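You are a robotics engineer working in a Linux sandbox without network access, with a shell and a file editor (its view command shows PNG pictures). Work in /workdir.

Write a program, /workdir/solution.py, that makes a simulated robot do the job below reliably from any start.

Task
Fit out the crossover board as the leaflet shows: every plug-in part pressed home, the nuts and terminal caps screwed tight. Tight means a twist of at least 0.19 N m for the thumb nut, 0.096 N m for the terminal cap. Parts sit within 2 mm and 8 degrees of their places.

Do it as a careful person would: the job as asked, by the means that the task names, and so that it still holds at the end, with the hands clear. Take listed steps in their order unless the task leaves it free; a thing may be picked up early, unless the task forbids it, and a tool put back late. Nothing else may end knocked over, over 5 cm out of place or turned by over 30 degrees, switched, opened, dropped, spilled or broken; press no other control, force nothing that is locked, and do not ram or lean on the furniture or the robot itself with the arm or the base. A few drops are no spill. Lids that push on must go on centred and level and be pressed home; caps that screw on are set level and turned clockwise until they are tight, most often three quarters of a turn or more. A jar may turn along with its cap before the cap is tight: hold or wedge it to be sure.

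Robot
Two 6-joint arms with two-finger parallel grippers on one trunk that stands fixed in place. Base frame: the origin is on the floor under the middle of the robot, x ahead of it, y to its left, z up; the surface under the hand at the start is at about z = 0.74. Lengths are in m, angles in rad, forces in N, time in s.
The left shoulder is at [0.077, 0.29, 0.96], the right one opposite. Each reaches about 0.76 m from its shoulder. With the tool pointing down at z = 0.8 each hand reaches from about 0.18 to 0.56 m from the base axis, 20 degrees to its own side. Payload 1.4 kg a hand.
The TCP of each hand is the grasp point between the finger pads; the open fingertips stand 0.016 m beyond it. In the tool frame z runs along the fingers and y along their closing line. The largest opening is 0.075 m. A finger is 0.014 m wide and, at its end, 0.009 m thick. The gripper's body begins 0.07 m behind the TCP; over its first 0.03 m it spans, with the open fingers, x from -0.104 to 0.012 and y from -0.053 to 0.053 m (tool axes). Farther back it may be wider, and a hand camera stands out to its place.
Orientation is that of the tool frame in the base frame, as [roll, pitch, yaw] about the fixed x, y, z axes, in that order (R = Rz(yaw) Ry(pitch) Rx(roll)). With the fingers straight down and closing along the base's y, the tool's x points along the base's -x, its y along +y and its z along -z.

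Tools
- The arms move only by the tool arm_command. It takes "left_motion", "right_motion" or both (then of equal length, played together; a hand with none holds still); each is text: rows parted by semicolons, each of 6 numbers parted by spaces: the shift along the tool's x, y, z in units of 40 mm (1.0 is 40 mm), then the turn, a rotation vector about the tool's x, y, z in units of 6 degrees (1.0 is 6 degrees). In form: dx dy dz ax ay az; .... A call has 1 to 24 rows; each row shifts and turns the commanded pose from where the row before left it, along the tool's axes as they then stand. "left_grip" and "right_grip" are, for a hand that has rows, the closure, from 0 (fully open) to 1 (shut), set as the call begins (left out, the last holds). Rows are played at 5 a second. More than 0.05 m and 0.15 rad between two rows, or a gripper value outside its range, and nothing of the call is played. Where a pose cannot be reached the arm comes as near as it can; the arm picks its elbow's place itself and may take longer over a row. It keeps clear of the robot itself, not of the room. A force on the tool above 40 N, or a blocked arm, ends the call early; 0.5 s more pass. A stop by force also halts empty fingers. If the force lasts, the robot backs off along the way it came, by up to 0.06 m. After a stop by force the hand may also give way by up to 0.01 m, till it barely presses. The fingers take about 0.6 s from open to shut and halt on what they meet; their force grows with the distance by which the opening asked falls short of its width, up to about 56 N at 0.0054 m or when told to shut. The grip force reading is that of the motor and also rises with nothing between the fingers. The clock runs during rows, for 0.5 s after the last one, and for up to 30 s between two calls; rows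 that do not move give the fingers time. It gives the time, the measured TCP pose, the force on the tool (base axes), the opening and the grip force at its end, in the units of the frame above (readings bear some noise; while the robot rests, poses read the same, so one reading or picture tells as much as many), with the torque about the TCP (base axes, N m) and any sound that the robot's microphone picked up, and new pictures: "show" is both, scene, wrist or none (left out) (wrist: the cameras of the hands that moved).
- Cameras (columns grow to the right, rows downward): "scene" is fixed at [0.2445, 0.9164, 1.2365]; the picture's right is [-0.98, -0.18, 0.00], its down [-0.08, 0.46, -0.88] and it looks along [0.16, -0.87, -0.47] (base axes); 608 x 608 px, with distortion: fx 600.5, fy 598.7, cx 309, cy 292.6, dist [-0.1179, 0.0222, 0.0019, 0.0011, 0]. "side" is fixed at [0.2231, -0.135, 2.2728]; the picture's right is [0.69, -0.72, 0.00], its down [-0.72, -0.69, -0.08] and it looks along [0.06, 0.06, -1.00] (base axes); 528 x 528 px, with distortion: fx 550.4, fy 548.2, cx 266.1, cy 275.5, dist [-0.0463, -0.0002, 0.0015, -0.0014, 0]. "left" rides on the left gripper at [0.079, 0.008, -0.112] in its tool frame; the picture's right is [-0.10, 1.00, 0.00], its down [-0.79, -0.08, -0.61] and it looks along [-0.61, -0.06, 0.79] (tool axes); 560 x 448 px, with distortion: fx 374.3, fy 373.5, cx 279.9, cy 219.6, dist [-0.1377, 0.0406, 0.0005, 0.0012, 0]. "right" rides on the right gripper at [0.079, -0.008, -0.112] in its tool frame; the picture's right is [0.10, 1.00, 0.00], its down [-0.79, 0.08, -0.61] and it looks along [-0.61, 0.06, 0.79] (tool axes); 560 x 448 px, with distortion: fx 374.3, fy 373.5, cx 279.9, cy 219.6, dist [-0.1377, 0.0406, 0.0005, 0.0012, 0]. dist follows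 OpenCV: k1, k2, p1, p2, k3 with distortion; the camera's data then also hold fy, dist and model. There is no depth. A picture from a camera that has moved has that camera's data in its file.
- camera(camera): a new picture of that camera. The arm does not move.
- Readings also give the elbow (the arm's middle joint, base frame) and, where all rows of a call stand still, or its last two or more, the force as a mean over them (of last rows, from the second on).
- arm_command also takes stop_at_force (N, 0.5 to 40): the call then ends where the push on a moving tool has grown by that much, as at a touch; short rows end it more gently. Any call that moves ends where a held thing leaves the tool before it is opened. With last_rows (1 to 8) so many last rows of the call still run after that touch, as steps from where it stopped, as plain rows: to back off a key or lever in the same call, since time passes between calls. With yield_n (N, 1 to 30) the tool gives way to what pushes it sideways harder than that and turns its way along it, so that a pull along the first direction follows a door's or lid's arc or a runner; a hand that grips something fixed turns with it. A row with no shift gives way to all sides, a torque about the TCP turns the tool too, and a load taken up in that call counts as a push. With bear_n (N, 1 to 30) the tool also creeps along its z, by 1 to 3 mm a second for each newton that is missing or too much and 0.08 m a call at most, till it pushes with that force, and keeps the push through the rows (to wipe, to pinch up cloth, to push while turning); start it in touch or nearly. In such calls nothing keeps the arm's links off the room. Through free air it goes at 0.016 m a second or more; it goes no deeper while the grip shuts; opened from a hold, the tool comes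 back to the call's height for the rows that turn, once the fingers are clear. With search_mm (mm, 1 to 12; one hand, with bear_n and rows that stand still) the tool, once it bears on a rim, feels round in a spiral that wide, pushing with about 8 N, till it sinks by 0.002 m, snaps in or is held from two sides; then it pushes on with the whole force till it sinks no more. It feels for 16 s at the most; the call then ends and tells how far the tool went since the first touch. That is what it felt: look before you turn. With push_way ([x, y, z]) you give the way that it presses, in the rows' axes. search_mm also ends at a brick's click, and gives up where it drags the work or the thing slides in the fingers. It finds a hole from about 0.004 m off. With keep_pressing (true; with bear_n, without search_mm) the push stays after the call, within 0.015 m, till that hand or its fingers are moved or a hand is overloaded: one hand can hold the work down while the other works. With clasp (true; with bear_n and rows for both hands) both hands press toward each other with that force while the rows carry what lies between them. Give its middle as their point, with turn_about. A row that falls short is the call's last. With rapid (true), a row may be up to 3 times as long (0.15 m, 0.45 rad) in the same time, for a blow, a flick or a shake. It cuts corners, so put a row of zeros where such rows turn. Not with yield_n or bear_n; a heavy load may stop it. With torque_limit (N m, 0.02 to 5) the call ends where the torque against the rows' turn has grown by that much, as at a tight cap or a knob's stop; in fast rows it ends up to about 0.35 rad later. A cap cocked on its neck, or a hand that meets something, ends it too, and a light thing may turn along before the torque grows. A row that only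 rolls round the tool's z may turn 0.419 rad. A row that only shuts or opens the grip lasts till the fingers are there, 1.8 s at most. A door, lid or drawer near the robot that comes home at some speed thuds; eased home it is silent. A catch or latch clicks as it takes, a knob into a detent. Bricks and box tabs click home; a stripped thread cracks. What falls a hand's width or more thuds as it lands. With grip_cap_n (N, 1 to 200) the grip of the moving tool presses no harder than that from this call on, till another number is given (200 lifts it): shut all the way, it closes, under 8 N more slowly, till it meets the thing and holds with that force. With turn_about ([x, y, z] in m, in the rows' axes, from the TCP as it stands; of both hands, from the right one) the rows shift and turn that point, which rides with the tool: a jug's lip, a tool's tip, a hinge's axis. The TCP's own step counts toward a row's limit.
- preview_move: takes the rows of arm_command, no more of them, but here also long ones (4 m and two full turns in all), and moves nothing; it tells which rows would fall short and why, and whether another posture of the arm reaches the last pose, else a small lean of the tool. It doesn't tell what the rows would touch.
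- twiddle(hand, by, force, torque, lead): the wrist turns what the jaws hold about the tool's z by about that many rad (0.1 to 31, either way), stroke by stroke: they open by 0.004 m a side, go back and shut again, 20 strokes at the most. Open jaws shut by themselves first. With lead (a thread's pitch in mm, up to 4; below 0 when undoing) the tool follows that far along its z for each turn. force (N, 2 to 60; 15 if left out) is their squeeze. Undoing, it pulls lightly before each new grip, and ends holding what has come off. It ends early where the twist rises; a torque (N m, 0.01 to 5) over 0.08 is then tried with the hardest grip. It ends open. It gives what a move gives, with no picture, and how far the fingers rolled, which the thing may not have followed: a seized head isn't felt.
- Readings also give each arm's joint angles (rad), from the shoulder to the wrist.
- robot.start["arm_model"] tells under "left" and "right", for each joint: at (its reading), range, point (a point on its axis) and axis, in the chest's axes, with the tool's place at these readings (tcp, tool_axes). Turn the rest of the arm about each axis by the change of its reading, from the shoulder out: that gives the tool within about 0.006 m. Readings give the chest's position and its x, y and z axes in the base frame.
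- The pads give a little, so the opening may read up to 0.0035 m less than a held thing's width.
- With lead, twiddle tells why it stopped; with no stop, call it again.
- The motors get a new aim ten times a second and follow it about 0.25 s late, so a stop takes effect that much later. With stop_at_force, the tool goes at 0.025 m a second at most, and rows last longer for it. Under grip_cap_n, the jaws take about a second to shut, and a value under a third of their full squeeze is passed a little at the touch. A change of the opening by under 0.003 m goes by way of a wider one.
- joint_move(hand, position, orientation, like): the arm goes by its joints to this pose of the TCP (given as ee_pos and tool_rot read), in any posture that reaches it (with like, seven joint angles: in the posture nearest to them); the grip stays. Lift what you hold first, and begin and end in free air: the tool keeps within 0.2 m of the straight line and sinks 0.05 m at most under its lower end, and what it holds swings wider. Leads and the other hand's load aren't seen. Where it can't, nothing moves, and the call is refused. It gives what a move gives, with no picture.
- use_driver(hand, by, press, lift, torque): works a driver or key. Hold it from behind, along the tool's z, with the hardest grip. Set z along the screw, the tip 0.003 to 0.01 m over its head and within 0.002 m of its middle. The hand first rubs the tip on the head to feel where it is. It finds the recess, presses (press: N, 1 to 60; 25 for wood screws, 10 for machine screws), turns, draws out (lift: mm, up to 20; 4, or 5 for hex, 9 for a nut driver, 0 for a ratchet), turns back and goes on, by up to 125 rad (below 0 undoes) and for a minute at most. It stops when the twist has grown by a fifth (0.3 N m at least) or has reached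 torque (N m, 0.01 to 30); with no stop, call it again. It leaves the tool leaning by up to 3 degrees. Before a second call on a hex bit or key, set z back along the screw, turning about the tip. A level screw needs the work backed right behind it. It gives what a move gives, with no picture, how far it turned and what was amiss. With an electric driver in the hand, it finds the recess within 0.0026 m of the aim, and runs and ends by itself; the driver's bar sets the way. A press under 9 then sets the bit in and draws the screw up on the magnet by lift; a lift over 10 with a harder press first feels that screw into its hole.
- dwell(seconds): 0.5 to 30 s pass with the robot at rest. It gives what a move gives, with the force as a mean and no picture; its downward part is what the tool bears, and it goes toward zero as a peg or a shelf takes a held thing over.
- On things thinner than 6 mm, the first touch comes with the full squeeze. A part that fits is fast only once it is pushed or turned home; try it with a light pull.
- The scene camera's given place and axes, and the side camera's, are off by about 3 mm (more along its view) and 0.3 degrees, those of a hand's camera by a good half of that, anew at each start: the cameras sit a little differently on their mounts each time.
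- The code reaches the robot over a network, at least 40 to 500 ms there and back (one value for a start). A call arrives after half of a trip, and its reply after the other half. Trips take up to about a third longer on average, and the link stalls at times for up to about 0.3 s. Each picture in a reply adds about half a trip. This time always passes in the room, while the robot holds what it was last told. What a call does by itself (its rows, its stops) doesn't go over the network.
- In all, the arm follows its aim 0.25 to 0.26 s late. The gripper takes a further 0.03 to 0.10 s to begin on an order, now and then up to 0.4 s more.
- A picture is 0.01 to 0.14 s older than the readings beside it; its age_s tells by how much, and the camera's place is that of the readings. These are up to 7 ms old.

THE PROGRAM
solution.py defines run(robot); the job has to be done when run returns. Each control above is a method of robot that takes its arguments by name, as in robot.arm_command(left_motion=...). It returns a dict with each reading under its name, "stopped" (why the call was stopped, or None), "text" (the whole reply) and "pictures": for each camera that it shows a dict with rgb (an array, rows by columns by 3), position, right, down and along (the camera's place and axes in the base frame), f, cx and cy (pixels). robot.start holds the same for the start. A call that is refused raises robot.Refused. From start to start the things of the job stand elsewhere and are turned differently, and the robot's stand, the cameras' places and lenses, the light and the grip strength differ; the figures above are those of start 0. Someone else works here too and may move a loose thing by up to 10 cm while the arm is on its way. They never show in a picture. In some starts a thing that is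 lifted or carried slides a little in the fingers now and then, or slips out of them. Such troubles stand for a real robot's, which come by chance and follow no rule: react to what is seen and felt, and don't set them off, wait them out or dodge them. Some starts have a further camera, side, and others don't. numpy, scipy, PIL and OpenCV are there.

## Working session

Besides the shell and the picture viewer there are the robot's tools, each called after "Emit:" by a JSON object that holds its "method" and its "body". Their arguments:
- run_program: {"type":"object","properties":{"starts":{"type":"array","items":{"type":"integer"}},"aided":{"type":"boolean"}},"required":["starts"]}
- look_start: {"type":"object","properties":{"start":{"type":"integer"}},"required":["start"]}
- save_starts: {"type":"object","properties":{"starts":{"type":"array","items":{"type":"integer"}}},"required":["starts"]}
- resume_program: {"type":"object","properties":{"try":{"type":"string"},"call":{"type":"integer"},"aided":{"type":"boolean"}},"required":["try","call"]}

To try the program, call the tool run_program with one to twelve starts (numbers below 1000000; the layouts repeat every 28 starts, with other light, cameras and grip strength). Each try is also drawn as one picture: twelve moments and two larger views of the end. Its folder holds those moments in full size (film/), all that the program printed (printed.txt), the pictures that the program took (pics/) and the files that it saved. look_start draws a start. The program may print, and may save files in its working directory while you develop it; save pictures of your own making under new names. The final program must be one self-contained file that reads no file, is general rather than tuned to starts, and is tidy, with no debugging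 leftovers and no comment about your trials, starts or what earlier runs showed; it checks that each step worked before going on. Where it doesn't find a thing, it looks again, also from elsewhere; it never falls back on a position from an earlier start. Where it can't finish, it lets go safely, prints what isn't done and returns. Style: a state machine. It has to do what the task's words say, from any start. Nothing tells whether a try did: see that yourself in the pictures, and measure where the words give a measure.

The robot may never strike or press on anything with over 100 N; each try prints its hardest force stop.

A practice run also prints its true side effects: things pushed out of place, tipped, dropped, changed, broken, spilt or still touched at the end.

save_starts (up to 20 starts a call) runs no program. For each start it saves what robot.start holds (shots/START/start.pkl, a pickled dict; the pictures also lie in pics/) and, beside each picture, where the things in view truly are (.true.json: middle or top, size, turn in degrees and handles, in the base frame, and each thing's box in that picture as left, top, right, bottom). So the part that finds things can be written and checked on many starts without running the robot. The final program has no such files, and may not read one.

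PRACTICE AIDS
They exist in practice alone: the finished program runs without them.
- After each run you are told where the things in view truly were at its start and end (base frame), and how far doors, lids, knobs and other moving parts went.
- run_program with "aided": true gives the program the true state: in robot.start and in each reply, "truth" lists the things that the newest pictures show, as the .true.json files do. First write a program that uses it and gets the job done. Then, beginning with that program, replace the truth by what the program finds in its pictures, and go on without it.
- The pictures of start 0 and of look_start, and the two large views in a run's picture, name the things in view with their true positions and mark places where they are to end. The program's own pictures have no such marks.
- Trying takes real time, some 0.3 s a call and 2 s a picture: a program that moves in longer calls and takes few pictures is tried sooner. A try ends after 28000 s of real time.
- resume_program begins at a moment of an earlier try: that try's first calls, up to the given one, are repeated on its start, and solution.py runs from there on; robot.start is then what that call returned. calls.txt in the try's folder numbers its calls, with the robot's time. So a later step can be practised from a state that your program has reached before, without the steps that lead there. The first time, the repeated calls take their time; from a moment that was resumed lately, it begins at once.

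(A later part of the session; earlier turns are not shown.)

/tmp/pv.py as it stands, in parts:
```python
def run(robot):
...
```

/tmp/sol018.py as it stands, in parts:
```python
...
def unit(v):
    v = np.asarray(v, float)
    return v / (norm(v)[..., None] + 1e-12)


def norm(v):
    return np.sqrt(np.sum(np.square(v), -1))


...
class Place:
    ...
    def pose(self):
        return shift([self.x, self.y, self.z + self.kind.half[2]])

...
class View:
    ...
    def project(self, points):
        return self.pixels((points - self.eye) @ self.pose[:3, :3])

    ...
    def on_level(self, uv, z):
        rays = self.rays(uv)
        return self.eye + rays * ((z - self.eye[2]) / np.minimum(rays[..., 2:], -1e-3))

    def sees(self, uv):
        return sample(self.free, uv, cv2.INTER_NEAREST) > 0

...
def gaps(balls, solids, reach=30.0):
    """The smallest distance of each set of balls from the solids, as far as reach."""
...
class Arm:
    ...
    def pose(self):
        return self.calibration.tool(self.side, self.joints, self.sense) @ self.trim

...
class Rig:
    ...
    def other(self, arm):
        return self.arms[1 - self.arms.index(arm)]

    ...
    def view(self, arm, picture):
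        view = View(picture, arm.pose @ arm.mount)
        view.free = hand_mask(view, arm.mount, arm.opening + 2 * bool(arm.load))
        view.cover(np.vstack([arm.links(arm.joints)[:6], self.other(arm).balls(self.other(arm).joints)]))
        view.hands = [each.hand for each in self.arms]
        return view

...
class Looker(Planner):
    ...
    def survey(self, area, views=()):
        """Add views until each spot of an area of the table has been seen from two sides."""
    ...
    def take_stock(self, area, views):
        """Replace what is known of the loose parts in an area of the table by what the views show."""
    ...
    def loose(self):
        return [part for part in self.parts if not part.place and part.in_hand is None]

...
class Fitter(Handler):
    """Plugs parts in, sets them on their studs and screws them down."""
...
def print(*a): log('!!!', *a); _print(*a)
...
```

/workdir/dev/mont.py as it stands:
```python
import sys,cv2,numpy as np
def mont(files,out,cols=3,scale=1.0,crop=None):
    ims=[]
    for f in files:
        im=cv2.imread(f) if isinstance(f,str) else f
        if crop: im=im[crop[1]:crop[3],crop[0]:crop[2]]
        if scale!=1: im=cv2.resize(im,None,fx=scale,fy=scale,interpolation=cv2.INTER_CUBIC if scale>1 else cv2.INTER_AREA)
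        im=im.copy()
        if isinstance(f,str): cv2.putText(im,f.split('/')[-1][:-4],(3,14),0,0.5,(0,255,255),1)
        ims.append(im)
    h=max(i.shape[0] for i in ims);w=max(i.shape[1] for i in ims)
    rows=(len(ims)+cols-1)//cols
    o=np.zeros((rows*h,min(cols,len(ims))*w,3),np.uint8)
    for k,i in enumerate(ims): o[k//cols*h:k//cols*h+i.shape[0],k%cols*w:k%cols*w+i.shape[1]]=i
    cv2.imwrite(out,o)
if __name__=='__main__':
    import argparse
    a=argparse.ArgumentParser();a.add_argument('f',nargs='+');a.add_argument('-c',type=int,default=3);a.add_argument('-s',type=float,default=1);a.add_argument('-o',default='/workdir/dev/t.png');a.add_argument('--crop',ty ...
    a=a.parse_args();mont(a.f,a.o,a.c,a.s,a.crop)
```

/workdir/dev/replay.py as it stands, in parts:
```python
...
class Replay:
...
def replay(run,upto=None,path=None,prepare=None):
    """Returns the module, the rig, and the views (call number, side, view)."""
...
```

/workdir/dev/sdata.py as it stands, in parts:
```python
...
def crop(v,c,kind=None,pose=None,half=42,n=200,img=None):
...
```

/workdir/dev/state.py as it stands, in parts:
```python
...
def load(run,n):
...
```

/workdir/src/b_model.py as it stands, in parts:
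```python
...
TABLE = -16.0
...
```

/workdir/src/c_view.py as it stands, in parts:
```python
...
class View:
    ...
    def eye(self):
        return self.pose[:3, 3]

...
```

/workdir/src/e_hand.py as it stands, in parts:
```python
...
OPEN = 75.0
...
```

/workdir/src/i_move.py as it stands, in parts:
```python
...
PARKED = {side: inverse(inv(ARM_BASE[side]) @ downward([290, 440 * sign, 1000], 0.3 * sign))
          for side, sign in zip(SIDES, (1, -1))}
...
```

```bash
cd /workdir; (python dev/state.py 018_start14 89 729 > /tmp/s729.log 2>&1 &) ; cat > dev/t52.py <<'E'
from state import *
from n_main import *
np.set_printoptions(precision=2,suppress=True,linewidth=200)
m=load('018_start14',310)
def look_from(arm,joints):
    arm.joints=joints;arm.trim=np.eye(4);o=m.other(arm);o.joints=PARKED[o.side];o.opening=arm.opening=OPEN
    v=m.view(arm,m.robot.start['pictures'][arm.side]);print(arm.side,v.eye.round(),v.on_level(np.array([[280.,150]]),-8).round(),v.free.mean().round(2));return v
m.look_from=look_from
views=m.survey(BENCH)
area=BENCH
spots = np.stack(np.meshgrid(*map(np.arange, area[0] + 5, area[1], (25, 25)), TABLE + 8), -1)[:,:,0]
ok=gaps(np.concatenate([spots,0*spots[...,:1]],-1)[...,None,:], m.backdrop) > 10
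n=sum(v.sees(v.project(spots)) & (norm(spots - v.eye) < 430) & (unit(v.eye - spots)[..., 2] > 0.68) for v in views)
for r,o in zip(n.T[::-1],ok.T[::-1]): print(''.join(str(min(k,9)) if q else '.' for k,q in zip(r[::-1],o[::-1])))
E
python dev/t52.py
```

```text
left [ 28. 376. 257.] [[ 20. 481.  -8.]] 0.65
left [ 40. 457. 275.] [[-22. 528.  -8.]] 0.65
left [116. 461. 246.] [[132. 474.  -8.]] 0.65
left [175. 473. 242.] [[234. 471.  -8.]] 0.65
left [ 60. 258. 235.] [[ 56. 177.  -8.]] 0.65
left [ -2. 299. 264.] [[-24. 305.  -8.]] 0.65
left [103. 326. 248.] [[172. 325.  -8.]] 0.65
left [119. 363. 265.] [[283. 320.  -8.]] 0.65
left [-32. 184. 230.] [[ -9. 134.  -8.]] 0.65
left [ 49. 182. 226.] [[162. 163.  -8.]] 0.65
right [ -65. -245.  278.] [[ -32. -102.   -8.]] 0.64
right [  34. -148.  287.] [[145. -40.  -8.]] 0.64
right [  36. -211.  239.] [[ 126. -196.   -8.]] 0.64
right [ 101. -241.  243.] [[  84. -259.   -8.]] 0.64
right [  87. -218.  302.] [[ 135. -162.   -8.]] 0.64
left [-85. 163. 265.] [[-11.  -7.  -8.]] 0.65
right [-137. -491.  303.] [[ -75. -481.   -8.]] 0.64
left [-137.  378.  263.] [[-80. 273.  -8.]] 0.65
right [  26. -446.  260.] [[ 167. -394.   -8.]] 0.64
right [ 225. -386.  286.] [[ 292. -269.   -8.]] 0.64
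right [ 107. -441.  259.] [[  88. -445.   -8.]] 0.64
right [  73. -361.  246.] [[ -41. -356.   -8.]] 0.64
left [-163.  452.  303.] [[-140.  544.   -8.]] 0.65
right [ -47. -489.  262.] [[ 109. -554.   -8.]] 0.64
left [ 46. 554. 250.] [[217. 485.  -8.]] 0.65
left [-44. 509. 235.] [[-93. 455.  -8.]] 0.65
333334433311..................2121224443112221
333443443324..................2223433433112221
4433235543233.................3234553233322332
4532244554233333211222223334434445452334322332
4433334342234443112232223333445543444333432332
4433343343234554212333213443445333244333222332
3433445554233443245533223444433333357764332321
3334555643334544334333322444335445565754444331
2236664455556654333444422434445543565654443332
2377666444366646343445523443446544564554533332
3567555553444556665445334444345544554564433333
4465445444555774453322223344335345445242333333
4445354346423553444222222344333466643311332222
4445434445533334444333333334323376552223442222
4445432445532234444434333323323455533233332222
3444445563422333555545333323323344433333333222
2344355555333233344434333322212334433433333222
2234455544332223333412222222111223212333322211
```

```bash
cd /workdir; cat src/f_paint.py src/f_fit.py
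```

```text
from f_fit import *


# ------------------------------------------------- telling things by their colour

HUES = {'red': (1, 9, 0.4), 'orange': (21.5, 4.5, 0.55), 'brass': (39.5, 4, 0.5), 'yellow': (47, 5, 0.6),
        'green': (139, 20, 0.3), 'blue': (225, 12, 0.42), 'purple': (268, 16, 0.3)}
COLOURS = list(HUES) + ['white', 'grey', 'black']


def ramp(value, low, high):
    return np.clip((value - low) / (high - low), 0, 1)


@lru_cache(5)
def tones(view):
    """Pictures of hue, saturation and value (the table's is one), of neutrality, of detail and of the light around."""
    pixels = view.rgb[::5, ::5][view.free[::5, ::5] > 0].astype(np.float32)
    plain = pixels[(np.ptp(pixels, axis=1) < 0.2 * pixels.max(1)) & (pixels.max(1) > 80) & (pixels.max(1) < 252)]
    table = np.median(plain, 0) if len(plain) > 300 else np.float32([170] * 3)
    hsv = cv2.cvtColor(cv2.GaussianBlur(view.rgb.astype(np.float32), (0, 0), 0.7) / table, cv2.COLOR_RGB2HSV)
    neutral = ramp(hsv[..., 1] * np.minimum(hsv[..., 2] / 0.4, 1), 0.24, 0.14)
    fine = np.log(hsv[..., 2] + 0.1)
    detail = np.abs(fine - cv2.GaussianBlur(fine, (0, 0), 2)) * cv2.erode(neutral * view.free, np.ones((5, 5)))
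    around = np.where((view.free > 0) & (neutral > 0.5), 100 * hsv[..., 2], 95)[::4, ::4].clip(65, 255).astype(np.uint8)
    return hsv, neutral, cv2.GaussianBlur(detail, (0, 0), 2), cv2.medianBlur(around, 25)


def paint(view, points):
    """How much each of the points looks like each of the colours."""
    hsv, neutral, detail, around = tones(view)
    uv = view.project(points)
    hue, strength, value = np.moveaxis(sample(hsv, uv, cv2.INTER_NEAREST), -1, 0)
    relative = 100 * value / np.maximum(sample(around, uv / 4), 1)
    neutral, detail = sample(neutral, uv), sample(detail, uv)
    shares = [ramp(np.abs(wrap(hue - middle, 360)), 1.4 * width, 0.7 * width) * ramp(strength, least - 0.12, least)
              * ramp(value, 0.12, 0.25) for middle, width, least in HUES.values()]
    shares += [neutral * ramp(relative, 1.05, 1.22), neutral * ramp(detail, 0.008, 0.025) * ramp(value, 0.3, 0.5),
               neutral * ramp(value, 0.65, 0.5) * ramp(relative, 0.8, 0.6)]
    return np.stack(shares, -1)


def colour_maps(views, grid, solids):
    """How much of each colour the views show at each point of the grid, and how well they show the point at all."""
    total, weights = np.zeros(grid.shape[:-1] + (len(COLOURS),), np.float32), np.zeros(grid.shape[:-1], np.float32)
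    for view in views:
        way = view.eye - grid
        weight = ramp(way[..., 2] / norm(way), 0.55, 0.8) * ramp(norm(way), 520, 300) * view.sees(view.project(grid))
        for solid in solids:
            near = (weight > 0) & np.all(np.abs(grid - solid.centre)[..., :2] < solid.extent[:2] + 3 * solid.extent[2] + 12, -1)
            weight[near] *= ~solid.hides(view.eye, grid[near], 2.5)
        seen = weight > 0
        if seen.any():
            total[seen] += weight[seen, None] * paint(view, grid[seen])
            weights += weight
    return total, weights


def colour_spots(kind, total, weights, grid, count):
    """The middles of the patches that have the part's colour and about its size, and how clear they are."""
    radius = kind.half[1:].mean() if kind.pitch else kind.half[0]
    amount, weight = (cv2.GaussianBlur(image, (0, 0), 0.5 * radius / (grid[1, 0, 0] - grid[0, 0, 0]))
                      for image in (total[..., COLOURS.index(kind.colour)].copy(), weights))
    share, spots = amount / (weight + 0.15) * (weights > 0.05), []
    while share.max() > 0.25 and len(spots) < count:
        spots.append((grid.reshape(-1, 3)[np.argmax(share)], share.max()))
        share[norm(grid - spots[-1][0]) < 1.8 * radius] = 0
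    return spots


def likeness(kind, pose, views, solids=()):
    """How much more of the part's colour there is on its body than around it."""
    corners = part_outline(kind, np.zeros(3))[0][:, 2]
    inside, outside = [], []
    for view in views:
        uv = view.project(apply(pose, corners))
        if np.any(uv < -900):
            continue
        hull, middle = cv2.convexHull(uv.astype(np.float32))[:, 0], uv.mean(0)
        rim = (hull + np.linspace(0, 0.75, 4)[:, None, None] * (np.roll(hull, 1, 0) - hull)).reshape(-1, 2) - middle
        rings = ([0.3 * rim, 0.55 * rim, 0.8 * rim], [rim + 4 * view.scale(pose[:3, 3]) * unit(rim)])
        for shares, ring in zip((inside, outside), rings):
            points = view.eye + view.rays(middle + np.vstack(ring)) * (norm(view.eye - pose[:3, 3]) - 5)
            points = points[view.in_sight(points, solids)]
            shares += list(paint(view, points)[:, COLOURS.index(kind.colour)])
    return np.sum(inside) / (len(inside) + 10) - 0.7 * np.sum(outside) / (len(outside) + 10)
from e_hand import *
from functools import lru_cache


# ------------------------------------------------- fitting things to pictures

def match_edges(view, strokes, seen, radius):
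    """For each stroke in sight: its index, a point on it, its normal, and the place and strength of the nearest edge."""
    index = np.flatnonzero(seen.sum(1) >= 3)
    uv = view.project(strokes[index])
    across = normals(uv)
    offsets = np.arange(-radius - 1.5, radius + 1.6, 0.5)
    p = profiles(view.light, uv, across, seen[index], offsets)
    offset, height = peaks(np.sqrt(norm(p[:, 4:] - p[:, :-4])), offsets[2:-2], 1 / (1 + 0.6 * (offsets[2:-2] / radius) ** 2))
    rows = np.arange(len(index))
    middle = np.round((seen[index] * np.arange(seen.shape[1])).sum(1) / seen[index].sum(1)).astype(int)
    return index, middle, across[rows, middle], (uv[rows, middle] * across[rows, middle]).sum(-1) + offset, height ** 2


def fit_edges(views, outline, first, spread, radii, growth=0.0):
    """Move a thing from the pose first until its outline lies on the views' edges.

    outline(view, pose) gives strokes in the thing's frame and which of their points are in sight; the rows of
    spread are the twists by which first may be off, and growth is the share by which its size may be off.
    Returns the pose, the share of the outline that found an edge, and the information matrix."""
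    def placed(states):
        poses = first @ twist(states[..., :6] @ spread)
        poses[..., :3, :3] *= 1 + growth * states[..., 6:, None]
        return poses

    steps = np.vstack([np.zeros(7), 1e-3 * np.eye(7)])
    state, support, matrix = np.zeros(7), 0.0, np.eye(7)
    for radius in radii:
        matches = []
        for view in views:
            strokes, seen = outline(view, first @ twist(state[:6] @ spread))
            if np.any(seen.sum(1) >= 3):
                index, middle, across, target, strength = match_edges(view, apply(placed(state), strokes), seen, radius)
                matches.append((view, strokes[index, middle], across, target, np.clip(strength / 0.05 - 0.3, 0, 1)))
        if not matches:
            return first, 0.0, np.linalg.inv(spread.T @ spread)
        trust = np.concatenate([match[-1] for match in matches])
        for width in np.geomspace(radius / 1.5, max(radius / 5, 0.6), 3):
            poses = placed(state + steps)
            error = np.hstack([(view.project(apply(poses, points)) * across).sum(-1) - target
                               for view, points, across, target, _ in matches])
            J = (error[1:] - error[0]).T / 1e-3
            weight = trust / (1 + (error[0] / width) ** 2) ** 2 / 0.6 ** 2
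            matrix = J.T @ (J * weight[:, None]) + np.eye(7)
            change = -np.linalg.solve(matrix, J.T @ (weight * error[0]) + state)
            state = state + change
        support = np.sum(trust / (1 + ((error[0] + J @ change) / 0.9) ** 2)) / (len(trust) + 2)
    return first @ twist(state[:6] @ spread), support, np.linalg.inv(spread) @ matrix[:6, :6] @ np.linalg.inv(spread).T


def fit_seat(view, side, opening):
    """The pose of a hand's camera in the tool frame and its information, from the open fingers in its picture."""
    strokes = apply(inv(MOUNT[side]), hand_outline(side, opening))
    seen = np.ones(strokes.shape[:2], bool)
    fits = [fit_edges([view], lambda *_: (strokes, seen), view.pose @ shift([0, *step]), np.diag(SEAT_SPREAD),
                      (12, 8, 5, 3, 2)) for step in ((0, 0), (2, -2.5), (-2, 2.5))]
    pose, support, information = max(fits, key=lambda fit: fit[1])
    return MOUNT[side] @ inv(pose) @ view.pose, support, information


@lru_cache(None)
def body_edges(kind):
    """Strokes along a part's edges, with the normals of the two faces that meet there."""
    half, edges = kind.half, []
    if kind.round:
        for z in kind.flank:
            edges += [(arc, np.sign(z) * EZ + 0 * arc, unit(arc * [1, 1, 0])) for arc in arcs([0, 0, z], half[0], 12)]
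    else:
        for axis, b, c in np.array([(EX, EY, EZ), (EY, EZ, EX), (EZ, EX, EY)]):
            for m, n in ((b, c), (b, -c), (-b, c), (-b, -c)):
                for end in (-1, 1):
                    line = stroke(m + n + 0.08 * end * axis, m + n + 0.82 * end * axis) * half
                    edges.append((line, m + 0 * line, n + 0 * line))
    return [np.array(column) for column in zip(*edges)]


def part_outline(kind, eye):
    """Strokes along the edges of a part, and which of their points face the eye; eyes may be stacked."""
    strokes, m, n = body_edges(kind)
    way = unit(eye[..., None, None, :] - strokes)
    a, b = (way * m).sum(-1, keepdims=True), (way * n).sum(-1, keepdims=True)
    facing = np.maximum(a, b)[..., 0] > 0.04
    outward = unit(np.where(a * b < 0, np.abs(b) * m + np.abs(a) * n, m + n))
    strokes = strokes + kind.bevel * (outward - m - n) * ((m * n).sum(-1, keepdims=True) < 0.5)
    if kind.round and kind.half[2] > 8:
        radius, distance = kind.half[0], np.hypot(eye[..., 0], eye[..., 1])[..., None]
        angle = np.arctan2(eye[..., 1], eye[..., 0])[..., None] + np.arccos(radius / np.maximum(distance, radius)) * [1, 1, -1, -1]
        heights = np.outer([1, -1, 1, -1], np.linspace(0.08, 0.82, 6)) * kind.half[2]
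        flanks = np.stack(np.broadcast_arrays(radius * np.cos(angle)[..., None], radius * np.sin(angle)[..., None], heights), -1)
        strokes = np.concatenate([strokes, flanks], -3)
        facing = np.concatenate([facing, np.broadcast_to((distance > 2 * radius)[..., None], flanks.shape[:-1])], -2)
    return strokes, facing


def fit_part(kind, views, first, spread, solids=(), radii=(5, 3, 2)):
    def outline(view, pose):
        strokes, seen = part_outline(kind, apply(inv(pose), view.eye))
        points = apply(pose, strokes)
        uv = view.project(points)
        seen = seen & (norm(uv[:, 0] - uv[:, -1]) > 3)[:, None]
        seen[seen] = view.in_sight(points[seen], solids)
        return strokes, seen

    return fit_edges(views, outline, first, spread, radii, 0.025)


def pin_strokes(kind):
    top = -kind.half[2]
    return np.array([stroke([0, y, top - 1.5], [0, y, top - PIN_LENGTH + 1]) for y in (kind.pitch / 2, -kind.pitch / 2)])


def pin_evidence(kind, views, poses, solids=()):
    """For each pose, how well the views bear out pins where that pose puts them; below zero speaks against it."""
    offsets = np.arange(-4, 4.1, 0.5)
    total = np.zeros(len(poses))
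    for view in views:
        points = apply(poses, pin_strokes(kind).reshape(-1, 3)).reshape(len(poses), 2, -1, 3)
        seen = view.in_sight(points, solids)
        for k, pose in enumerate(poses):
            seen[k] &= ~Solid(pose, kind.half, kind.round).hides(view.eye, points[k], 0.4)
        points, seen = points.reshape(-1, 6, 3), seen.reshape(-1, 6)
        uv = view.project(points)
        across = normals(uv) * max(view.scale(points[0, 0]) / 2, 0.8)
        p = profiles(view.light.mean(-1), uv, across, seen, offsets)
        rest = np.abs(p - np.linspace(p[:, :2].mean(1), p[:, -2:].mean(1), len(offsets), axis=1))
        ridge = np.sqrt(np.mean(rest[:, 4:-4] ** 2, 1)) - 0.4 * np.abs(p[:, :2].mean(1) - p[:, -2:].mean(1))
        weight = seen.mean(1) * np.clip(norm(uv[:, 0] - uv[:, -1]) / 6, 0, 1)
        total += (weight * np.clip(ridge / 0.04 - 1, -1, 2)).reshape(-1, 2).sum(1)
    return total


def edge_maps(view, middle, zoom, size):
    """How strong an edge of each of eight directions is near each pixel of a scaled square of the picture."""
    span = int(size / zoom) + 1
    patch = cv2.resize(cv2.getRectSubPix(view.rgb, (span, span), tuple(middle)), (size, size), interpolation=cv2.INTER_AREA)
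    light = cv2.GaussianBlur(np.log(patch.astype(np.float32) + 25), (0, 0), 0.8)
    gx, gy = (cv2.Sobel(light, cv2.CV_32F, *order, scale=0.25) for order in ((1, 0), (0, 1)))
    strength = [norm(gx * np.float32(np.cos(a)) + gy * np.float32(np.sin(a))) for a in np.arange(8) * np.pi / 8]
    maps = [np.maximum(strength[k] - 1.5 * strength[k - 4] - 0.012, 0) for k in range(8)]
    return np.array([cv2.GaussianBlur(cv2.dilate(m / (m + 0.05), np.ones((3, 3))), (0, 0), 1.0) for m in maps]), size / span


def outline_scores(kind, views, poses, moves, solids, grain=1.6):
    """How well the part's outline meets edges in the views, for each of the poses shifted by each of the moves.

    The pictures are looked at with grain pixels to the mm at most."""
    centre = poses[:, :3, 3].mean(0)
    total, weights = np.zeros((len(poses), len(moves))), np.full(len(poses), 1e-6)
    for view in views:
        strokes, facing = part_outline(kind, apply(inv(poses), view.eye[None])[:, 0])
        points = apply(poses, strokes[:, :, [1, 4]].reshape(len(poses), -1, 3)).reshape(len(poses), -1, 2, 3)
        uv, middle, scale = view.project(points), view.project(centre), view.scale(centre)
        along = uv[:, :, 1] - uv[:, :, 0]
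        weight = (facing[:, :, [1, 4]] & view.sees(uv)) * np.minimum(norm(along) / scale, 6)[..., None]
        for solid in solids:
            if solid.distance(centre) < 50:
                weight[weight > 0] *= ~solid.hides(view.eye, points[weight > 0], -2.5)
        if not weight.any() or middle[0] < -200:
            continue
        direction = np.round(np.arctan2(along[..., 0], -along[..., 1]) / (np.pi / 8)).astype(int) % 8
        steps, zoom = view.project(centre + moves) - middle, min(grain / scale, 1)
        size = 2 * int(zoom * (1.3 * scale * (norm(kind.half) + 10) + np.abs(steps).max())) + 1
        maps, zoom = edge_maps(view, middle, zoom, size)
        cells, steps = np.round(zoom * (uv - middle)).astype(int) + size // 2, np.round(zoom * steps).astype(int) @ [1, size]
        index = ((direction[..., None] * size + cells[..., 1]) * size + cells[..., 0]).reshape(len(poses), -1)
        weight = weight.reshape(len(poses), -1).astype(np.float32)
        steps, back = np.unique(steps, return_inverse=True)
        for k in range(len(poses)):
            used = weight[k] > 0
            total[k] += (maps.take(index[k, used] + steps[:, None], mode='clip') @ weight[k, used])[back]
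        weights += weight.sum(1)
    return total / (weights + 0.15 * np.median(weights))[:, None]


def leaning_poses(kind, centre):
    """Turns in all directions, as far as the body's outline tells them apart."""
    heights = (np.arange(110) + 0.5) / 110
    axes = turn(2, np.arange(110) * np.pi * (3 - np.sqrt(5))) @ turn(1, np.arccos(heights))
    rolls = turn(2, np.zeros(1) if kind.round else np.arange(0, 180, 13.9) * DEG)
    return shift(centre) @ (axes[:, None] @ rolls).reshape(-1, 4, 4)


def resting_poses(kind, x, y, level):
    """The ways in which a part can rest on a level surface, as far as its body's outline tells them apart."""
    sides = [turn(1, np.pi / 2)] + [turn(0, np.pi / 2)] * (not kind.round)
    poses = []
    for side in sides + [np.eye(4)]:
        yaws = np.zeros(1) if kind.round and side[2, 2] > 0.9 else np.arange(0, 180, 7.5) * DEG
        poses += list(shift([x, y, level + np.abs(side[2, :3]) @ kind.half]) @ turn(2, yaws) @ side)
    return np.array(poses)


def spread_along(axes, shifts, turns):
    """A spread in mm and degrees along the columns of axes, which are given in the thing's frame."""
    return np.kron(np.eye(2), axes[:3, :3].T) * np.concatenate([shifts, np.multiply(turns, DEG)])[:, None]


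def best_few(poses, moves, scores, count):
    chosen = np.argsort(-scores.max(1))[:count]
    return shift(moves[scores[chosen].argmax(1)]) @ poses[chosen]


def square_grid(reach, step, heights=(0,)):
    line = np.arange(-round(reach / step), round(reach / step) + 1) * step
    return np.stack(np.meshgrid(line, line, heights), -1).reshape(-1, 3).astype(float)


def pin_variants(kind, pose):
    """The poses that give a part's body the same outline."""
    if kind.round:
        return np.concatenate([pose @ turn(0, flip) @ turn(2, np.arange(0, 180, 4) * DEG) for flip in (0, np.pi)])
    return pose @ turn(0, np.arange(0, 360, 90 if kind.size[1] == kind.size[2] else 180) * DEG)
```

```bash
cd /workdir; cat > dev/state.py <<'E'
"""Replay a run and pickle the rig's state (at calls, or on entering methods) so it can be loaded under the current sources."""
import sys,pickle,io,copy
sys.path[:0]=['/workdir/dev','/workdir/src']
def save(run,uptos,methods=()):
    import replay as RP
    def prepare(S,R):
        def hook(cls,name,always):
            old=getattr(cls,name)
            def new(self,*a,**k):
                if always or R.n in uptos: dump(self,R.n,name*always,a if always else ())
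                return old(self,*a,**k)
            setattr(cls,name,new)
        hook(S.Rig,'call',False);hook(S.Mover,'picture',False)
        for name in methods: hook(S.Fitter,name,True)
    def dump(m,n,name,a):
        d={k:v for k,v in m.__dict__.items() if k not in('robot','reply')};d['args']=a
        pickle.dump(d,open(f'/tmp/state_{run.split("_")[0]}_{run.split("start")[1]}_{n}{name}.pkl','wb'));print('saved',n,name,flush=True)
    RP.replay(run,max(uptos),prepare=prepare)
def load(run,n):
    import n_main as N, replay as RP,os
    class U(pickle.Unpickler):
        def find_class(s,mod,name): return getattr(N,name) if mod=='sol' else super().find_class(mod,name)
    f=f'/tmp/state_{run.split("_")[0]}_{run.split("start")[1]}_{n}.pkl'
    d=U(open(f if os.path.exists(f) else f'/tmp/state_{run[:3]}_{n}.pkl','rb')).load()
    m=N.Fitter.__new__(N.Fitter);m.__dict__.update(d);m.robot=RP.Replay(run)
    def fix(x):
        if isinstance(x,N.Place): return next(q for q in N.PLACES if (q.x,q.y,q.z)==(x.x,x.y,x.z))
        if isinstance(x,N.Kind): return next(k for k in N.KINDS if k.name==x.name)
        if isinstance(x,N.Part): x.kind=fix(x.kind);x.place=fix(x.place)
        return x
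    for p in m.parts+m.spares: fix(p)
    m.args=[fix(a) for a in d.get('args',())]
    return m
if __name__=='__main__': save(sys.argv[1],[int(a) for a in sys.argv[2:] if a.isdigit()],[a for a in sys.argv[2:] if not a.isdigit()])
E
time python dev/state.py 018_start14 338 take_stock 2>&1 | tail -5
```

```text
FIT: the small coil does not go down
TIGHTEN: a move was stopped in row 3 (left hand): the held thing left the tool; the commanded pose is now the measured one
saved 338 
saved 338 take_stock
saved 338 
real	1m1.894s
user	0m59.058s
sys	0m1.099s
```

```bash
cd /workdir; ls /tmp/state_*; cat > dev/t53.py <<'E'
from state import *
from n_main import *
from sdata import crop
from mont import mont
np.set_printoptions(precision=2,suppress=True,linewidth=200)
m=load(sys.argv[1],sys.argv[2]);area,views=m.args
name=sys.argv[3];P=np.array([float(a) for a in sys.argv[4:6]]+[-7])
sight=m.sight
def s2(kind,spot,cl,views):
    p=sight(kind,spot,cl,views)
    if name in kind.name or norm(spot-P)<25: print(kind.name,spot,round(cl,2),p and (p.pose[:3,3],round(p.score,2),p.pose[2,2].round(1)))
    return p
m.sight=s2
m.take_stock(area,views)
print([(p.kind.name,p.pose[:2,3].round()) for p in m.loose()]);print('spares',[(p.kind.name,p.pose[:2,3].round(),round(p.score,2)) for p in m.spares])
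ims=[crop(v,P) for v in views if v.sees(v.project(P))]
cv2.imwrite('/tmp/o.png',np.hstack(ims[:7]))
E
python dev/t53.py 018_start14 338take_stock 'red term' -10 -332;  cp /tmp/o.png /tmp/o1.png; python dev/t53.py 018_start14 45take_stock 'nut' -117 -114; python -c "
import cv2,numpy as np
a,b=cv2.imread('/tmp/o1.png'),cv2.imread('/tmp/o.png');w=max(a.shape[1],b.shape[1]);cv2.imwrite('/tmp/o2.png',np.vstack([np.pad(x,((0,0),(0,w-x.shape[1]),(0,0))) for x in (a,b)]))"
```

```text
/tmp/state_018_14_338.pkl
/tmp/state_018_14_338take_stock.pkl
/tmp/state_018_14_45take_stock.pkl
/tmp/state_018_310.pkl
/tmp/state_018_342.pkl
/tmp/state_018_344.pkl
/tmp/state_018_45.pkl
/tmp/state_018_89.pkl
red terminal cap [ 88. 310.  -6.] 0.82 (array([ 93.94, 303.75,  -4.57]), np.float64(1.92), np.float64(0.0))
red terminal cap [-98. 385.  -6.] 0.79 (array([-96.25, 387.6 ,  -5.89]), np.float64(1.76), np.float64(-0.0))
red terminal cap [ 82. 292.  -6.] 0.74 (array([ 90.1 , 296.51,  -5.87]), np.float64(1.74), np.float64(-0.0))
red terminal cap [-104.  403.   -6.] 0.69 (array([-95.3 , 393.97,  -5.19]), np.float64(1.54), np.float64(-0.0))
film capacitor [ -11. -332.   -6.] 0.51 (array([  -7.19, -335.64,   -0.05]), np.float64(1.73), np.float64(0.0))
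[('link plug', array([162.,  28.])), ('tweeter fuse', array([106., 190.])), ('film capacitor', array([ 89., 302.])), ('power resistor', array([-119.,  345.])), ('film capacitor', array([-101.,  392.])), ('can capacitor', array([172., 276.])), ('box capacitor', array([-128.,  -42.])), ('thumb nut', array([-117., -114.])), ('cement resistor', array([ 90., 402.])), ('cement resistor', array([-81., 480.])), ('black terminal cap', array([ 163., -177.])), ('load plug', array([-97., 255.]))]
spares [('film capacitor', array([  -7., -336.]), np.float64(1.73)), ('black terminal cap', array([ 31., 170.]), np.float64(1.47)), ('black terminal cap', array([-76., 238.]), np.float64(1.45)), ('cement resistor', array([-80., 119.]), np.float64(1.25)), ('black terminal cap', array([  7., 161.]), np.float64(1.19)), ('cement resistor', array([-27., -36.]), np.float64(1.04))]
thumb nut [ -62. -332.   -6.] 0.8 (array([ -62.55, -333.38,  -10.  ]), np.float64(2.5), np.float64(1.0))
thumb nut [  46. -260.   -6.] 0.79 (array([  45.62, -261.01,   -9.49]), np.float64(2.49), np.float64(1.0))
thumb nut [-113. -116.   -6.] 0.39 None
[('small coil', array([ -30., -204.])), ('box capacitor', array([-128.,  -43.])), ('thumb nut', array([ -63., -333.])), ('link plug', array([161.,  28.])), ('thumb nut', array([  46., -261.])), ('can capacitor', array([172., 274.])), ('power resistor', array([-120.,  346.])), ('film capacitor', array([ 88., 302.])), ('film capacitor', array([-102.,  391.])), ('red terminal cap', array([ -10., -332.])), ('tweeter fuse', array([106., 191.])), ('large coil', array([ -14., -502.])), ('medium coil', array([  75., -341.])), ('black terminal cap', array([ 163., -177.])), ('cement resistor', array([ 92., 403.])), ('cement resistor', array([-83., 481.])), ('load plug', array([-97.,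 254.]))]
spares [('tweeter fuse', array([ -18., -480.]), np.float64(1.09)), ('cement resistor', array([ -82., -137.]), np.float64(1.54)), ('medium coil', array([ -80., -132.]), np.float64(1.26)), ('medium coil', array([-137., -100.]), np.float64(1.03)), ('load plug', array([  85., -374.]), np.float64(1.1)), ('load plug', array([236.,  24.]), np.float64(1.03))]
```

View /tmp/o2.png

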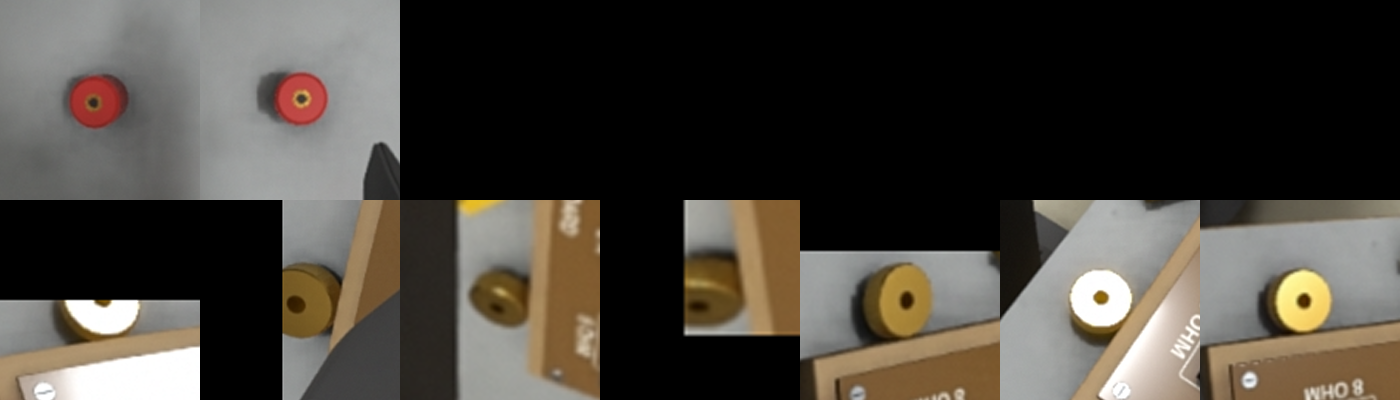

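```bash
cd /workdir; ls; ls src dev; wc -l src/*.py; cat dev/build.py
```

```text
dev
pics
runs
shots
solution.py
src
start0
dev:
aid.py
ba1.py
ba3.pkl
base0.py
base1.py
build.py
cam.py
data.py
exp1.py
exp10.py
exp11.py
exp2.py
exp3.py
exp4.py
exp5.py
exp6.py
exp7.py
exp8.py
exp9.py
fake.py
harness.py
kcal.py
kcal2.py
kcal3.py
kin0.py
lag.py
masks.pkl
meas.py
meas2.py
mont.py
mos.py
rec.py
replay.py
sdata.py
seq.py
sheet.py
sheet_a.png
sheet_b.png
sheet_c.png
state.py
stats.py
t.png
t1.png
t1.py
t10.py
t11.py
t12.py
t13.py
t14.py
t15.py
t16.py
t17.py
t18.py
t19.py
t2.pkl
t2.png
t2.py
t20.py
t21.py
t22.py
t23.py
t24.py
t3.png
t3.py
t30.py
t31.py
t32.py
t33.py
t34.py
t35.py
t36.py
t37.py
t38.py
t39.py
t4.py
t40.py
t41.py
t42.py
t43.py
t44.py
t45.py
t46.py
t5.py
t50.py
t51.py
t52.py
t53.py
t6.py
t7.py
t8.py
t9.py
t_track.py
trace.py
vdata.py

src:
a_geom.py
b_model.py
c_view.py
d_calib.py
e_hand.py
f_fit.py
f_paint.py
g_space.py
h_rig.py
i_move.py
j_grasp.py
k_see.py
l_work.py
m_fit.py
n_main.py
   135 src/a_geom.py
   134 src/b_model.py
   280 src/c_view.py
    98 src/d_calib.py
    86 src/e_hand.py
   217 src/f_fit.py
    86 src/f_paint.py
    70 src/g_space.py
   227 src/h_rig.py
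   184 src/i_move.py
   330 src/j_grasp.py
   231 src/k_see.py
   162 src/l_work.py
   146 src/m_fit.py
   182 src/n_main.py
  2568 total
import sys,re,glob,os
os.chdir('/workdir')
files=sorted(glob.glob('src/[a-z]_*.py'))
args=sys.argv[1:]
upto=[a for a in args if len(a)==1]
if upto: files=[f for f in files if f[4]<=upto[0]]
extra=[a for a in args if len(a)>1]
parts=[];imports=[]
head=open('src/head.txt').read() if os.path.exists('src/head.txt') else ''
for f in files+extra:
    body=[]
    for line in open(f).read().splitlines():
        if re.match(r'from ([a-z]_\w+|harness) import \*',line): continue
        if re.match(r'(import|from) ',line):
            if line not in imports: imports.append(line)
            continue
        body.append(line)
    parts.append('\n'.join(body).strip('\n'))
std=[l for l in imports if not re.search('numpy|cv2|scipy',l)];ext=[l for l in imports if l not in std]
key=lambda l:(l.startswith('from'),l)
open('solution.py','w').write(head+'\n'.join(sorted(std,key=key))+'\n\n'+'\n'.join(sorted(ext,key=key))+'\n\n'+'\n\n\n'.join(parts)+'\n')
compile(open('solution.py').read(),'solution.py','exec')
print(len(open('solution.py').read().splitlines()),'lines')
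```

```bash
cd /workdir; cat src/a_geom.py src/b_model.py
```

```text
import numpy as np
import cv2
from scipy.spatial.transform import Rotation

DEG = np.pi / 180
EX, EY, EZ = np.eye(3)


# ---------------------------------------------------------------- geometry
# Lengths are in mm. Poses are 4 x 4 matrices and may be stacked.

def turn(axis, angle):
    """Rotation about the x (0), y (1) or z (2) axis."""
    angle = np.asarray(angle, float)
    i, j = (axis + 1) % 3, (axis + 2) % 3
    T = np.zeros(angle.shape + (4, 4))
    T[..., axis, axis] = T[..., 3, 3] = 1
    T[..., i, i] = T[..., j, j] = np.cos(angle)
    T[..., j, i] = np.sin(angle)
    T[..., i, j] = -T[..., j, i]
    return T


def shift(v):
    v = np.asarray(v, float)
    T = np.zeros(v.shape[:-1] + (4, 4)) + np.eye(4)
    T[..., :3, 3] = v
    return T


def twist(v):
    """Pose from a shift (first three) and a rotation vector (last three)."""
    v = np.asarray(v, float)
    T = shift(v[..., :3])
    T[..., :3, :3] = Rotation.from_rotvec(v[..., 3:].reshape(-1, 3)).as_matrix().reshape(v.shape[:-1] + (3, 3))
    return T


def untwist(T):
    turns = Rotation.from_matrix(T[..., :3, :3].reshape(-1, 3, 3)).as_rotvec()
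    return np.concatenate([T[..., :3, 3], turns.reshape(T.shape[:-2] + (3,))], -1)


def inv(T):
    out = np.zeros_like(T)
    out[..., :3, :3] = np.swapaxes(T[..., :3, :3], -1, -2)
    out[..., :3, 3] = -np.einsum('...ji,...j->...i', T[..., :3, :3], T[..., :3, 3])
    out[..., 3, 3] = 1
    return out


def apply(T, points):
    return points @ np.swapaxes(T[..., :3, :3], -1, -2) + (T[..., None, :3, 3] if T.ndim > 2 else T[:3, 3])


def frame(x, z, origin):
    """Pose with the given z axis, and its x axis as near to x as can be."""
    z = unit(z)
    y = unit(np.cross(z, x))
    T = shift(origin)
    T[:3, :3] = np.stack([np.cross(y, z), y, z], -1)
    return T


def unit(v):
    v = np.asarray(v, float)
    return v / (norm(v)[..., None] + 1e-12)


def norm(v):
    return np.sqrt(np.sum(np.square(v), -1))


def wrap(angle, period=2 * np.pi):
    return (angle + period / 2) % period - period / 2


def downward(point, yaw=0.0, tilt=0.0):
    """Tool pose that points down, tilted by tilt towards the heading yaw."""
    return shift(point) @ turn(2, yaw) @ turn(1, np.pi - np.asarray(tilt))


# -------------------------------------------------------------- kinematics
# Joint angles: base, shoulder, elbow, wrist pitch, wrist yaw, roll; alike for both arms.

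SHOULDER, UPPER_ARM, FOREARM, FOREARM_BEND, WRIST = 20.0, 264.0, 252.2, 0.2402, 74.0
HAND = np.array([44.0, 0.0, 166.3])
JOINT_LOW = np.array([-2.5, -1.53, 0.36, -1.53, -1.53, -2.05])
JOINT_HIGH = np.array([2.5, 2.05, 3.05, 1.53, 1.53, 2.05])


def arm_points(q):
    """Shoulder, elbow, wrist pitch joint and wrist centre, from the arm's base."""
    pitch = np.stack([q[..., 1], q[..., 1] + q[..., 2] - FOREARM_BEND, q[..., 1:4].sum(-1)], -1)
    links = np.array([UPPER_ARM, FOREARM, WRIST])
    zero = np.zeros(q.shape[:-1] + (1,))
    out = SHOULDER + np.concatenate([zero, np.cumsum(links * np.sin(pitch), -1)], -1)
    up = np.concatenate([zero, np.cumsum(links * np.cos(pitch), -1)], -1)
    return np.stack([out * np.cos(q[..., :1]), out * np.sin(q[..., :1]), up], -1)


def forward(q):
    T = turn(2, q[..., 0]) @ turn(1, q[..., 1:4].sum(-1)) @ turn(0, q[..., 4]) @ turn(2, q[..., 5])
    T[..., :3, 3] = arm_points(q)[..., 3, :] + T[..., :3, :3] @ HAND
    return T


def inverse(T):
    """Joint angles for a tool pose; beyond reach the elbow's angle falls below its range."""
    centre = T[..., :3, 3] - T[..., :3, :3] @ HAND
    heading = np.arctan2(centre[..., 1], centre[..., 0])
    M = turn(2, -heading) @ T
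    pitch = np.arctan2(M[..., 0, 2], M[..., 2, 2]) % (2 * np.pi)
    out = np.hypot(centre[..., 0], centre[..., 1]) - SHOULDER - WRIST * np.sin(pitch)
    up = centre[..., 2] - WRIST * np.cos(pitch)
    cosine = (out ** 2 + up ** 2 - UPPER_ARM ** 2 - FOREARM ** 2) / (2 * UPPER_ARM * FOREARM)
    bend = np.arccos(np.clip(cosine, -1, 1))
    shoulder = np.arctan2(out, up) - np.arctan2(FOREARM * np.sin(bend), UPPER_ARM + FOREARM * np.cos(bend))
    elbow = bend + FOREARM_BEND
    return np.stack([heading, shoulder, elbow - np.maximum(cosine - 1, 0), pitch - shoulder - elbow,
                     -np.arcsin(np.clip(M[..., 1, 2], -1, 1)), np.arctan2(M[..., 1, 0], M[..., 1, 1])], -1)


def joint_room(q):
    """Distance of the nearest joint from the end of its range."""
    return np.minimum(q - JOINT_LOW, JOINT_HIGH - q).min(-1)


def weight_torques(q):
    """Rough torques (N m) of the arm's own weight."""
    pitch = q[..., 1:4].sum(-1)
    wrist = (0.82 + 0.47 * np.cos(q[..., 4])) * np.sin(pitch)
    elbow = wrist + 4.6 * np.sin(q[..., 1] + q[..., 2] - FOREARM_BEND)
    shoulder = elbow + 7.8 * np.sin(q[..., 1])
    return np.stack([0 * wrist, shoulder, elbow, wrist, 0.47 * np.sin(q[..., 4]) * np.cos(pitch), 0 * wrist], -1)
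from a_geom import *
from dataclasses import dataclass


# ------------------------------------------------------------------ the kit
# Board frame: origin in the middle of the printed face, x towards the coils, y towards the rails.

TABLE = -16.0
TABLE_FRONT = -150.0
SOCKET_TOP = 9.0
PIN_LENGTH = 8.0


@dataclass(frozen=True)
class Kind:
    """A sort of part. Its frame lies in the middle of the body: z up when fitted, y along the pins' row."""
    name: str
    size: tuple
    colour: str
    pitch: float = 0.0
    round: bool = False
    torque: float = 0.0
    hub: float = 0.0

    @property
    def half(self):
        return np.array(self.size) / 2

    @property
    def bevel(self):
        return 0.9 if self.pitch or self.torque else 0.3

    @property
    def flank(self):
        """From which height to which the part has its full width."""
        return self.hub - self.half[2], self.half[2]


LARGE_COIL = Kind('large coil', (56, 56, 26), 'black', round=True)
MEDIUM_COIL = Kind('medium coil', (44, 44, 22), 'white', round=True)
SMALL_COIL = Kind('small coil', (34, 34, 18), 'green', round=True)
NUT = Kind('thumb nut', (26, 26, 13), 'brass', round=True, torque=0.19, hub=4)
RED_CAP = Kind('red terminal cap', (21, 21, 19), 'red', round=True, torque=0.096)
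BLACK_CAP = Kind('black terminal cap', (21, 21, 19), 'black', round=True, torque=0.096)
FILM = Kind('film capacitor', (16, 31, 25), 'red', 22.5)
BOX = Kind('box capacitor', (13, 26, 20), 'yellow', 15)
CAN = Kind('can capacitor', (22, 22, 32), 'blue', 10, round=True)
LINK = Kind('link plug', (12, 16, 22), 'purple', 8)
CEMENT = Kind('cement resistor', (12, 26, 26), 'white', 18)
POWER = Kind('power resistor', (12, 20, 30), 'green', 12.5)
FUSE = Kind('tweeter fuse', (10, 29, 20), 'orange', 20)
LOAD = Kind('load plug', (18, 36, 22), 'grey', 26)


@dataclass(frozen=True)
class Place:
    """Where a part belongs: on a seat at (x, y, z), with the top of its stud or socket at mouth."""
    kind: Kind
    x: float
    y: float
    z: float = SOCKET_TOP
    mouth: float = SOCKET_TOP

    @property
    def pose(self):
        return shift([self.x, self.y, self.z + self.kind.half[2]])

    @property
    def lift(self):
        """How far above its seat the part rests when it misses its stud or socket."""
        return self.mouth - self.z + PIN_LENGTH * bool(self.kind.pitch)


LEAFLET_STEPS = [
    [Place(LARGE_COIL, 55, 105, 0, 36), Place(MEDIUM_COIL, 55, 20, 0, 32), Place(SMALL_COIL, 55, -55, 0, 28)],
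    [Place(NUT, 55, 105, 26, 36), Place(NUT, 55, 20, 22, 32), Place(NUT, 55, -55, 18, 28),
     Place(RED_CAP, 62, -124, 12, 21), Place(BLACK_CAP, 4, -124, 12, 21)],
    [Place(FILM, -10, 115), Place(FILM, -10, 15)],
    [Place(BOX, -10, 65), Place(CAN, -10, -35), Place(LINK, -10, -78)],
    [Place(CEMENT, -62, 115), Place(POWER, -62, 65), Place(CEMENT, -62, 15)],
    [Place(FUSE, -62, -40), Place(LOAD, -62, -105)],
]
PLACES = [place for step in LEAFLET_STEPS for place in step]
KINDS = list(dict.fromkeys(place.kind for place in PLACES))
SOCKETS = [place for place in PLACES if place.kind.pitch]
RAIL_X, RAIL_Y, RAIL_WIDTH = (40.0, -50.0), (185.0, 435.0), 32.0


class Solid:
    """A box, or a cylinder about its z axis."""

    def __init__(self, pose, half, round=False):
        self.pose, self.half, self.round = pose, np.array(half, float), round
        self.centre, self.extent = pose[:3, 3], np.abs(pose[:3, :3]) @ self.half

    def distance(self, points):
        p = np.abs((points - self.pose[:3, 3]) @ self.pose[:3, :3])
        if self.round:
            d = np.stack([np.hypot(p[..., 0], p[..., 1]) - self.half[0], p[..., 2] - self.half[2]], -1)
        else:
            d = p - self.half
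        return norm(np.maximum(d, 0)) + np.minimum(d.max(-1), 0)

    def hides(self, eye, points, margin=0.0):
        """Whether the lines of sight from the eye to the points pass through the solid."""
        start = (eye - self.pose[:3, 3]) @ self.pose[:3, :3]
        way = (points - eye) @ self.pose[:3, :3] + 1e-9
        half = self.half + margin
        a, b = (-half - start) / way, (half - start) / way
        near, far = np.minimum(a, b).max(-1), np.maximum(a, b).min(-1)
        if self.round:
            square = np.sum(way[..., :2] ** 2, -1)
            middle = -(way[..., :2] @ start[:2]) / square
            spread = middle ** 2 - (start[:2] @ start[:2] - half[0] ** 2) / square
            root = np.sqrt(np.maximum(spread, 0))
            near, far = np.maximum(near, middle - root), np.minimum(far, middle + root)
        return (near < far) & (near < 1) & (far > 0)


def block(x, y, z, round=False):
    low, high = np.transpose([x, y, z]).astype(float)
    return Solid(shift((low + high) / 2), (high - low) / 2, round)


def post(x, y, radius, top):
    return block((x - radius, x + radius), (y - radius, y + radius), (0, top), True)


BOARD = [block((-103, 103), (-158, 158), (TABLE, -4)), block((-95, 95), (-150, 150), (TABLE, 0))]
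RAILS = [block((x - RAIL_WIDTH / 2, x + RAIL_WIDTH / 2), RAIL_Y, (TABLE, 0)) for x in RAIL_X]
FITTINGS = ([block((s.x - 5, s.x + 5), (s.y - s.kind.pitch / 2 - 4, s.y + s.kind.pitch / 2 + 4), (0, SOCKET_TOP))
             for s in SOCKETS]
            + [post(p.x, p.y, 2.5, p.mouth) for p in PLACES if p.kind.torque]
            + [post(p.x, p.y, 11, p.z) for p in PLACES if p.kind in (RED_CAP, BLACK_CAP)])
```

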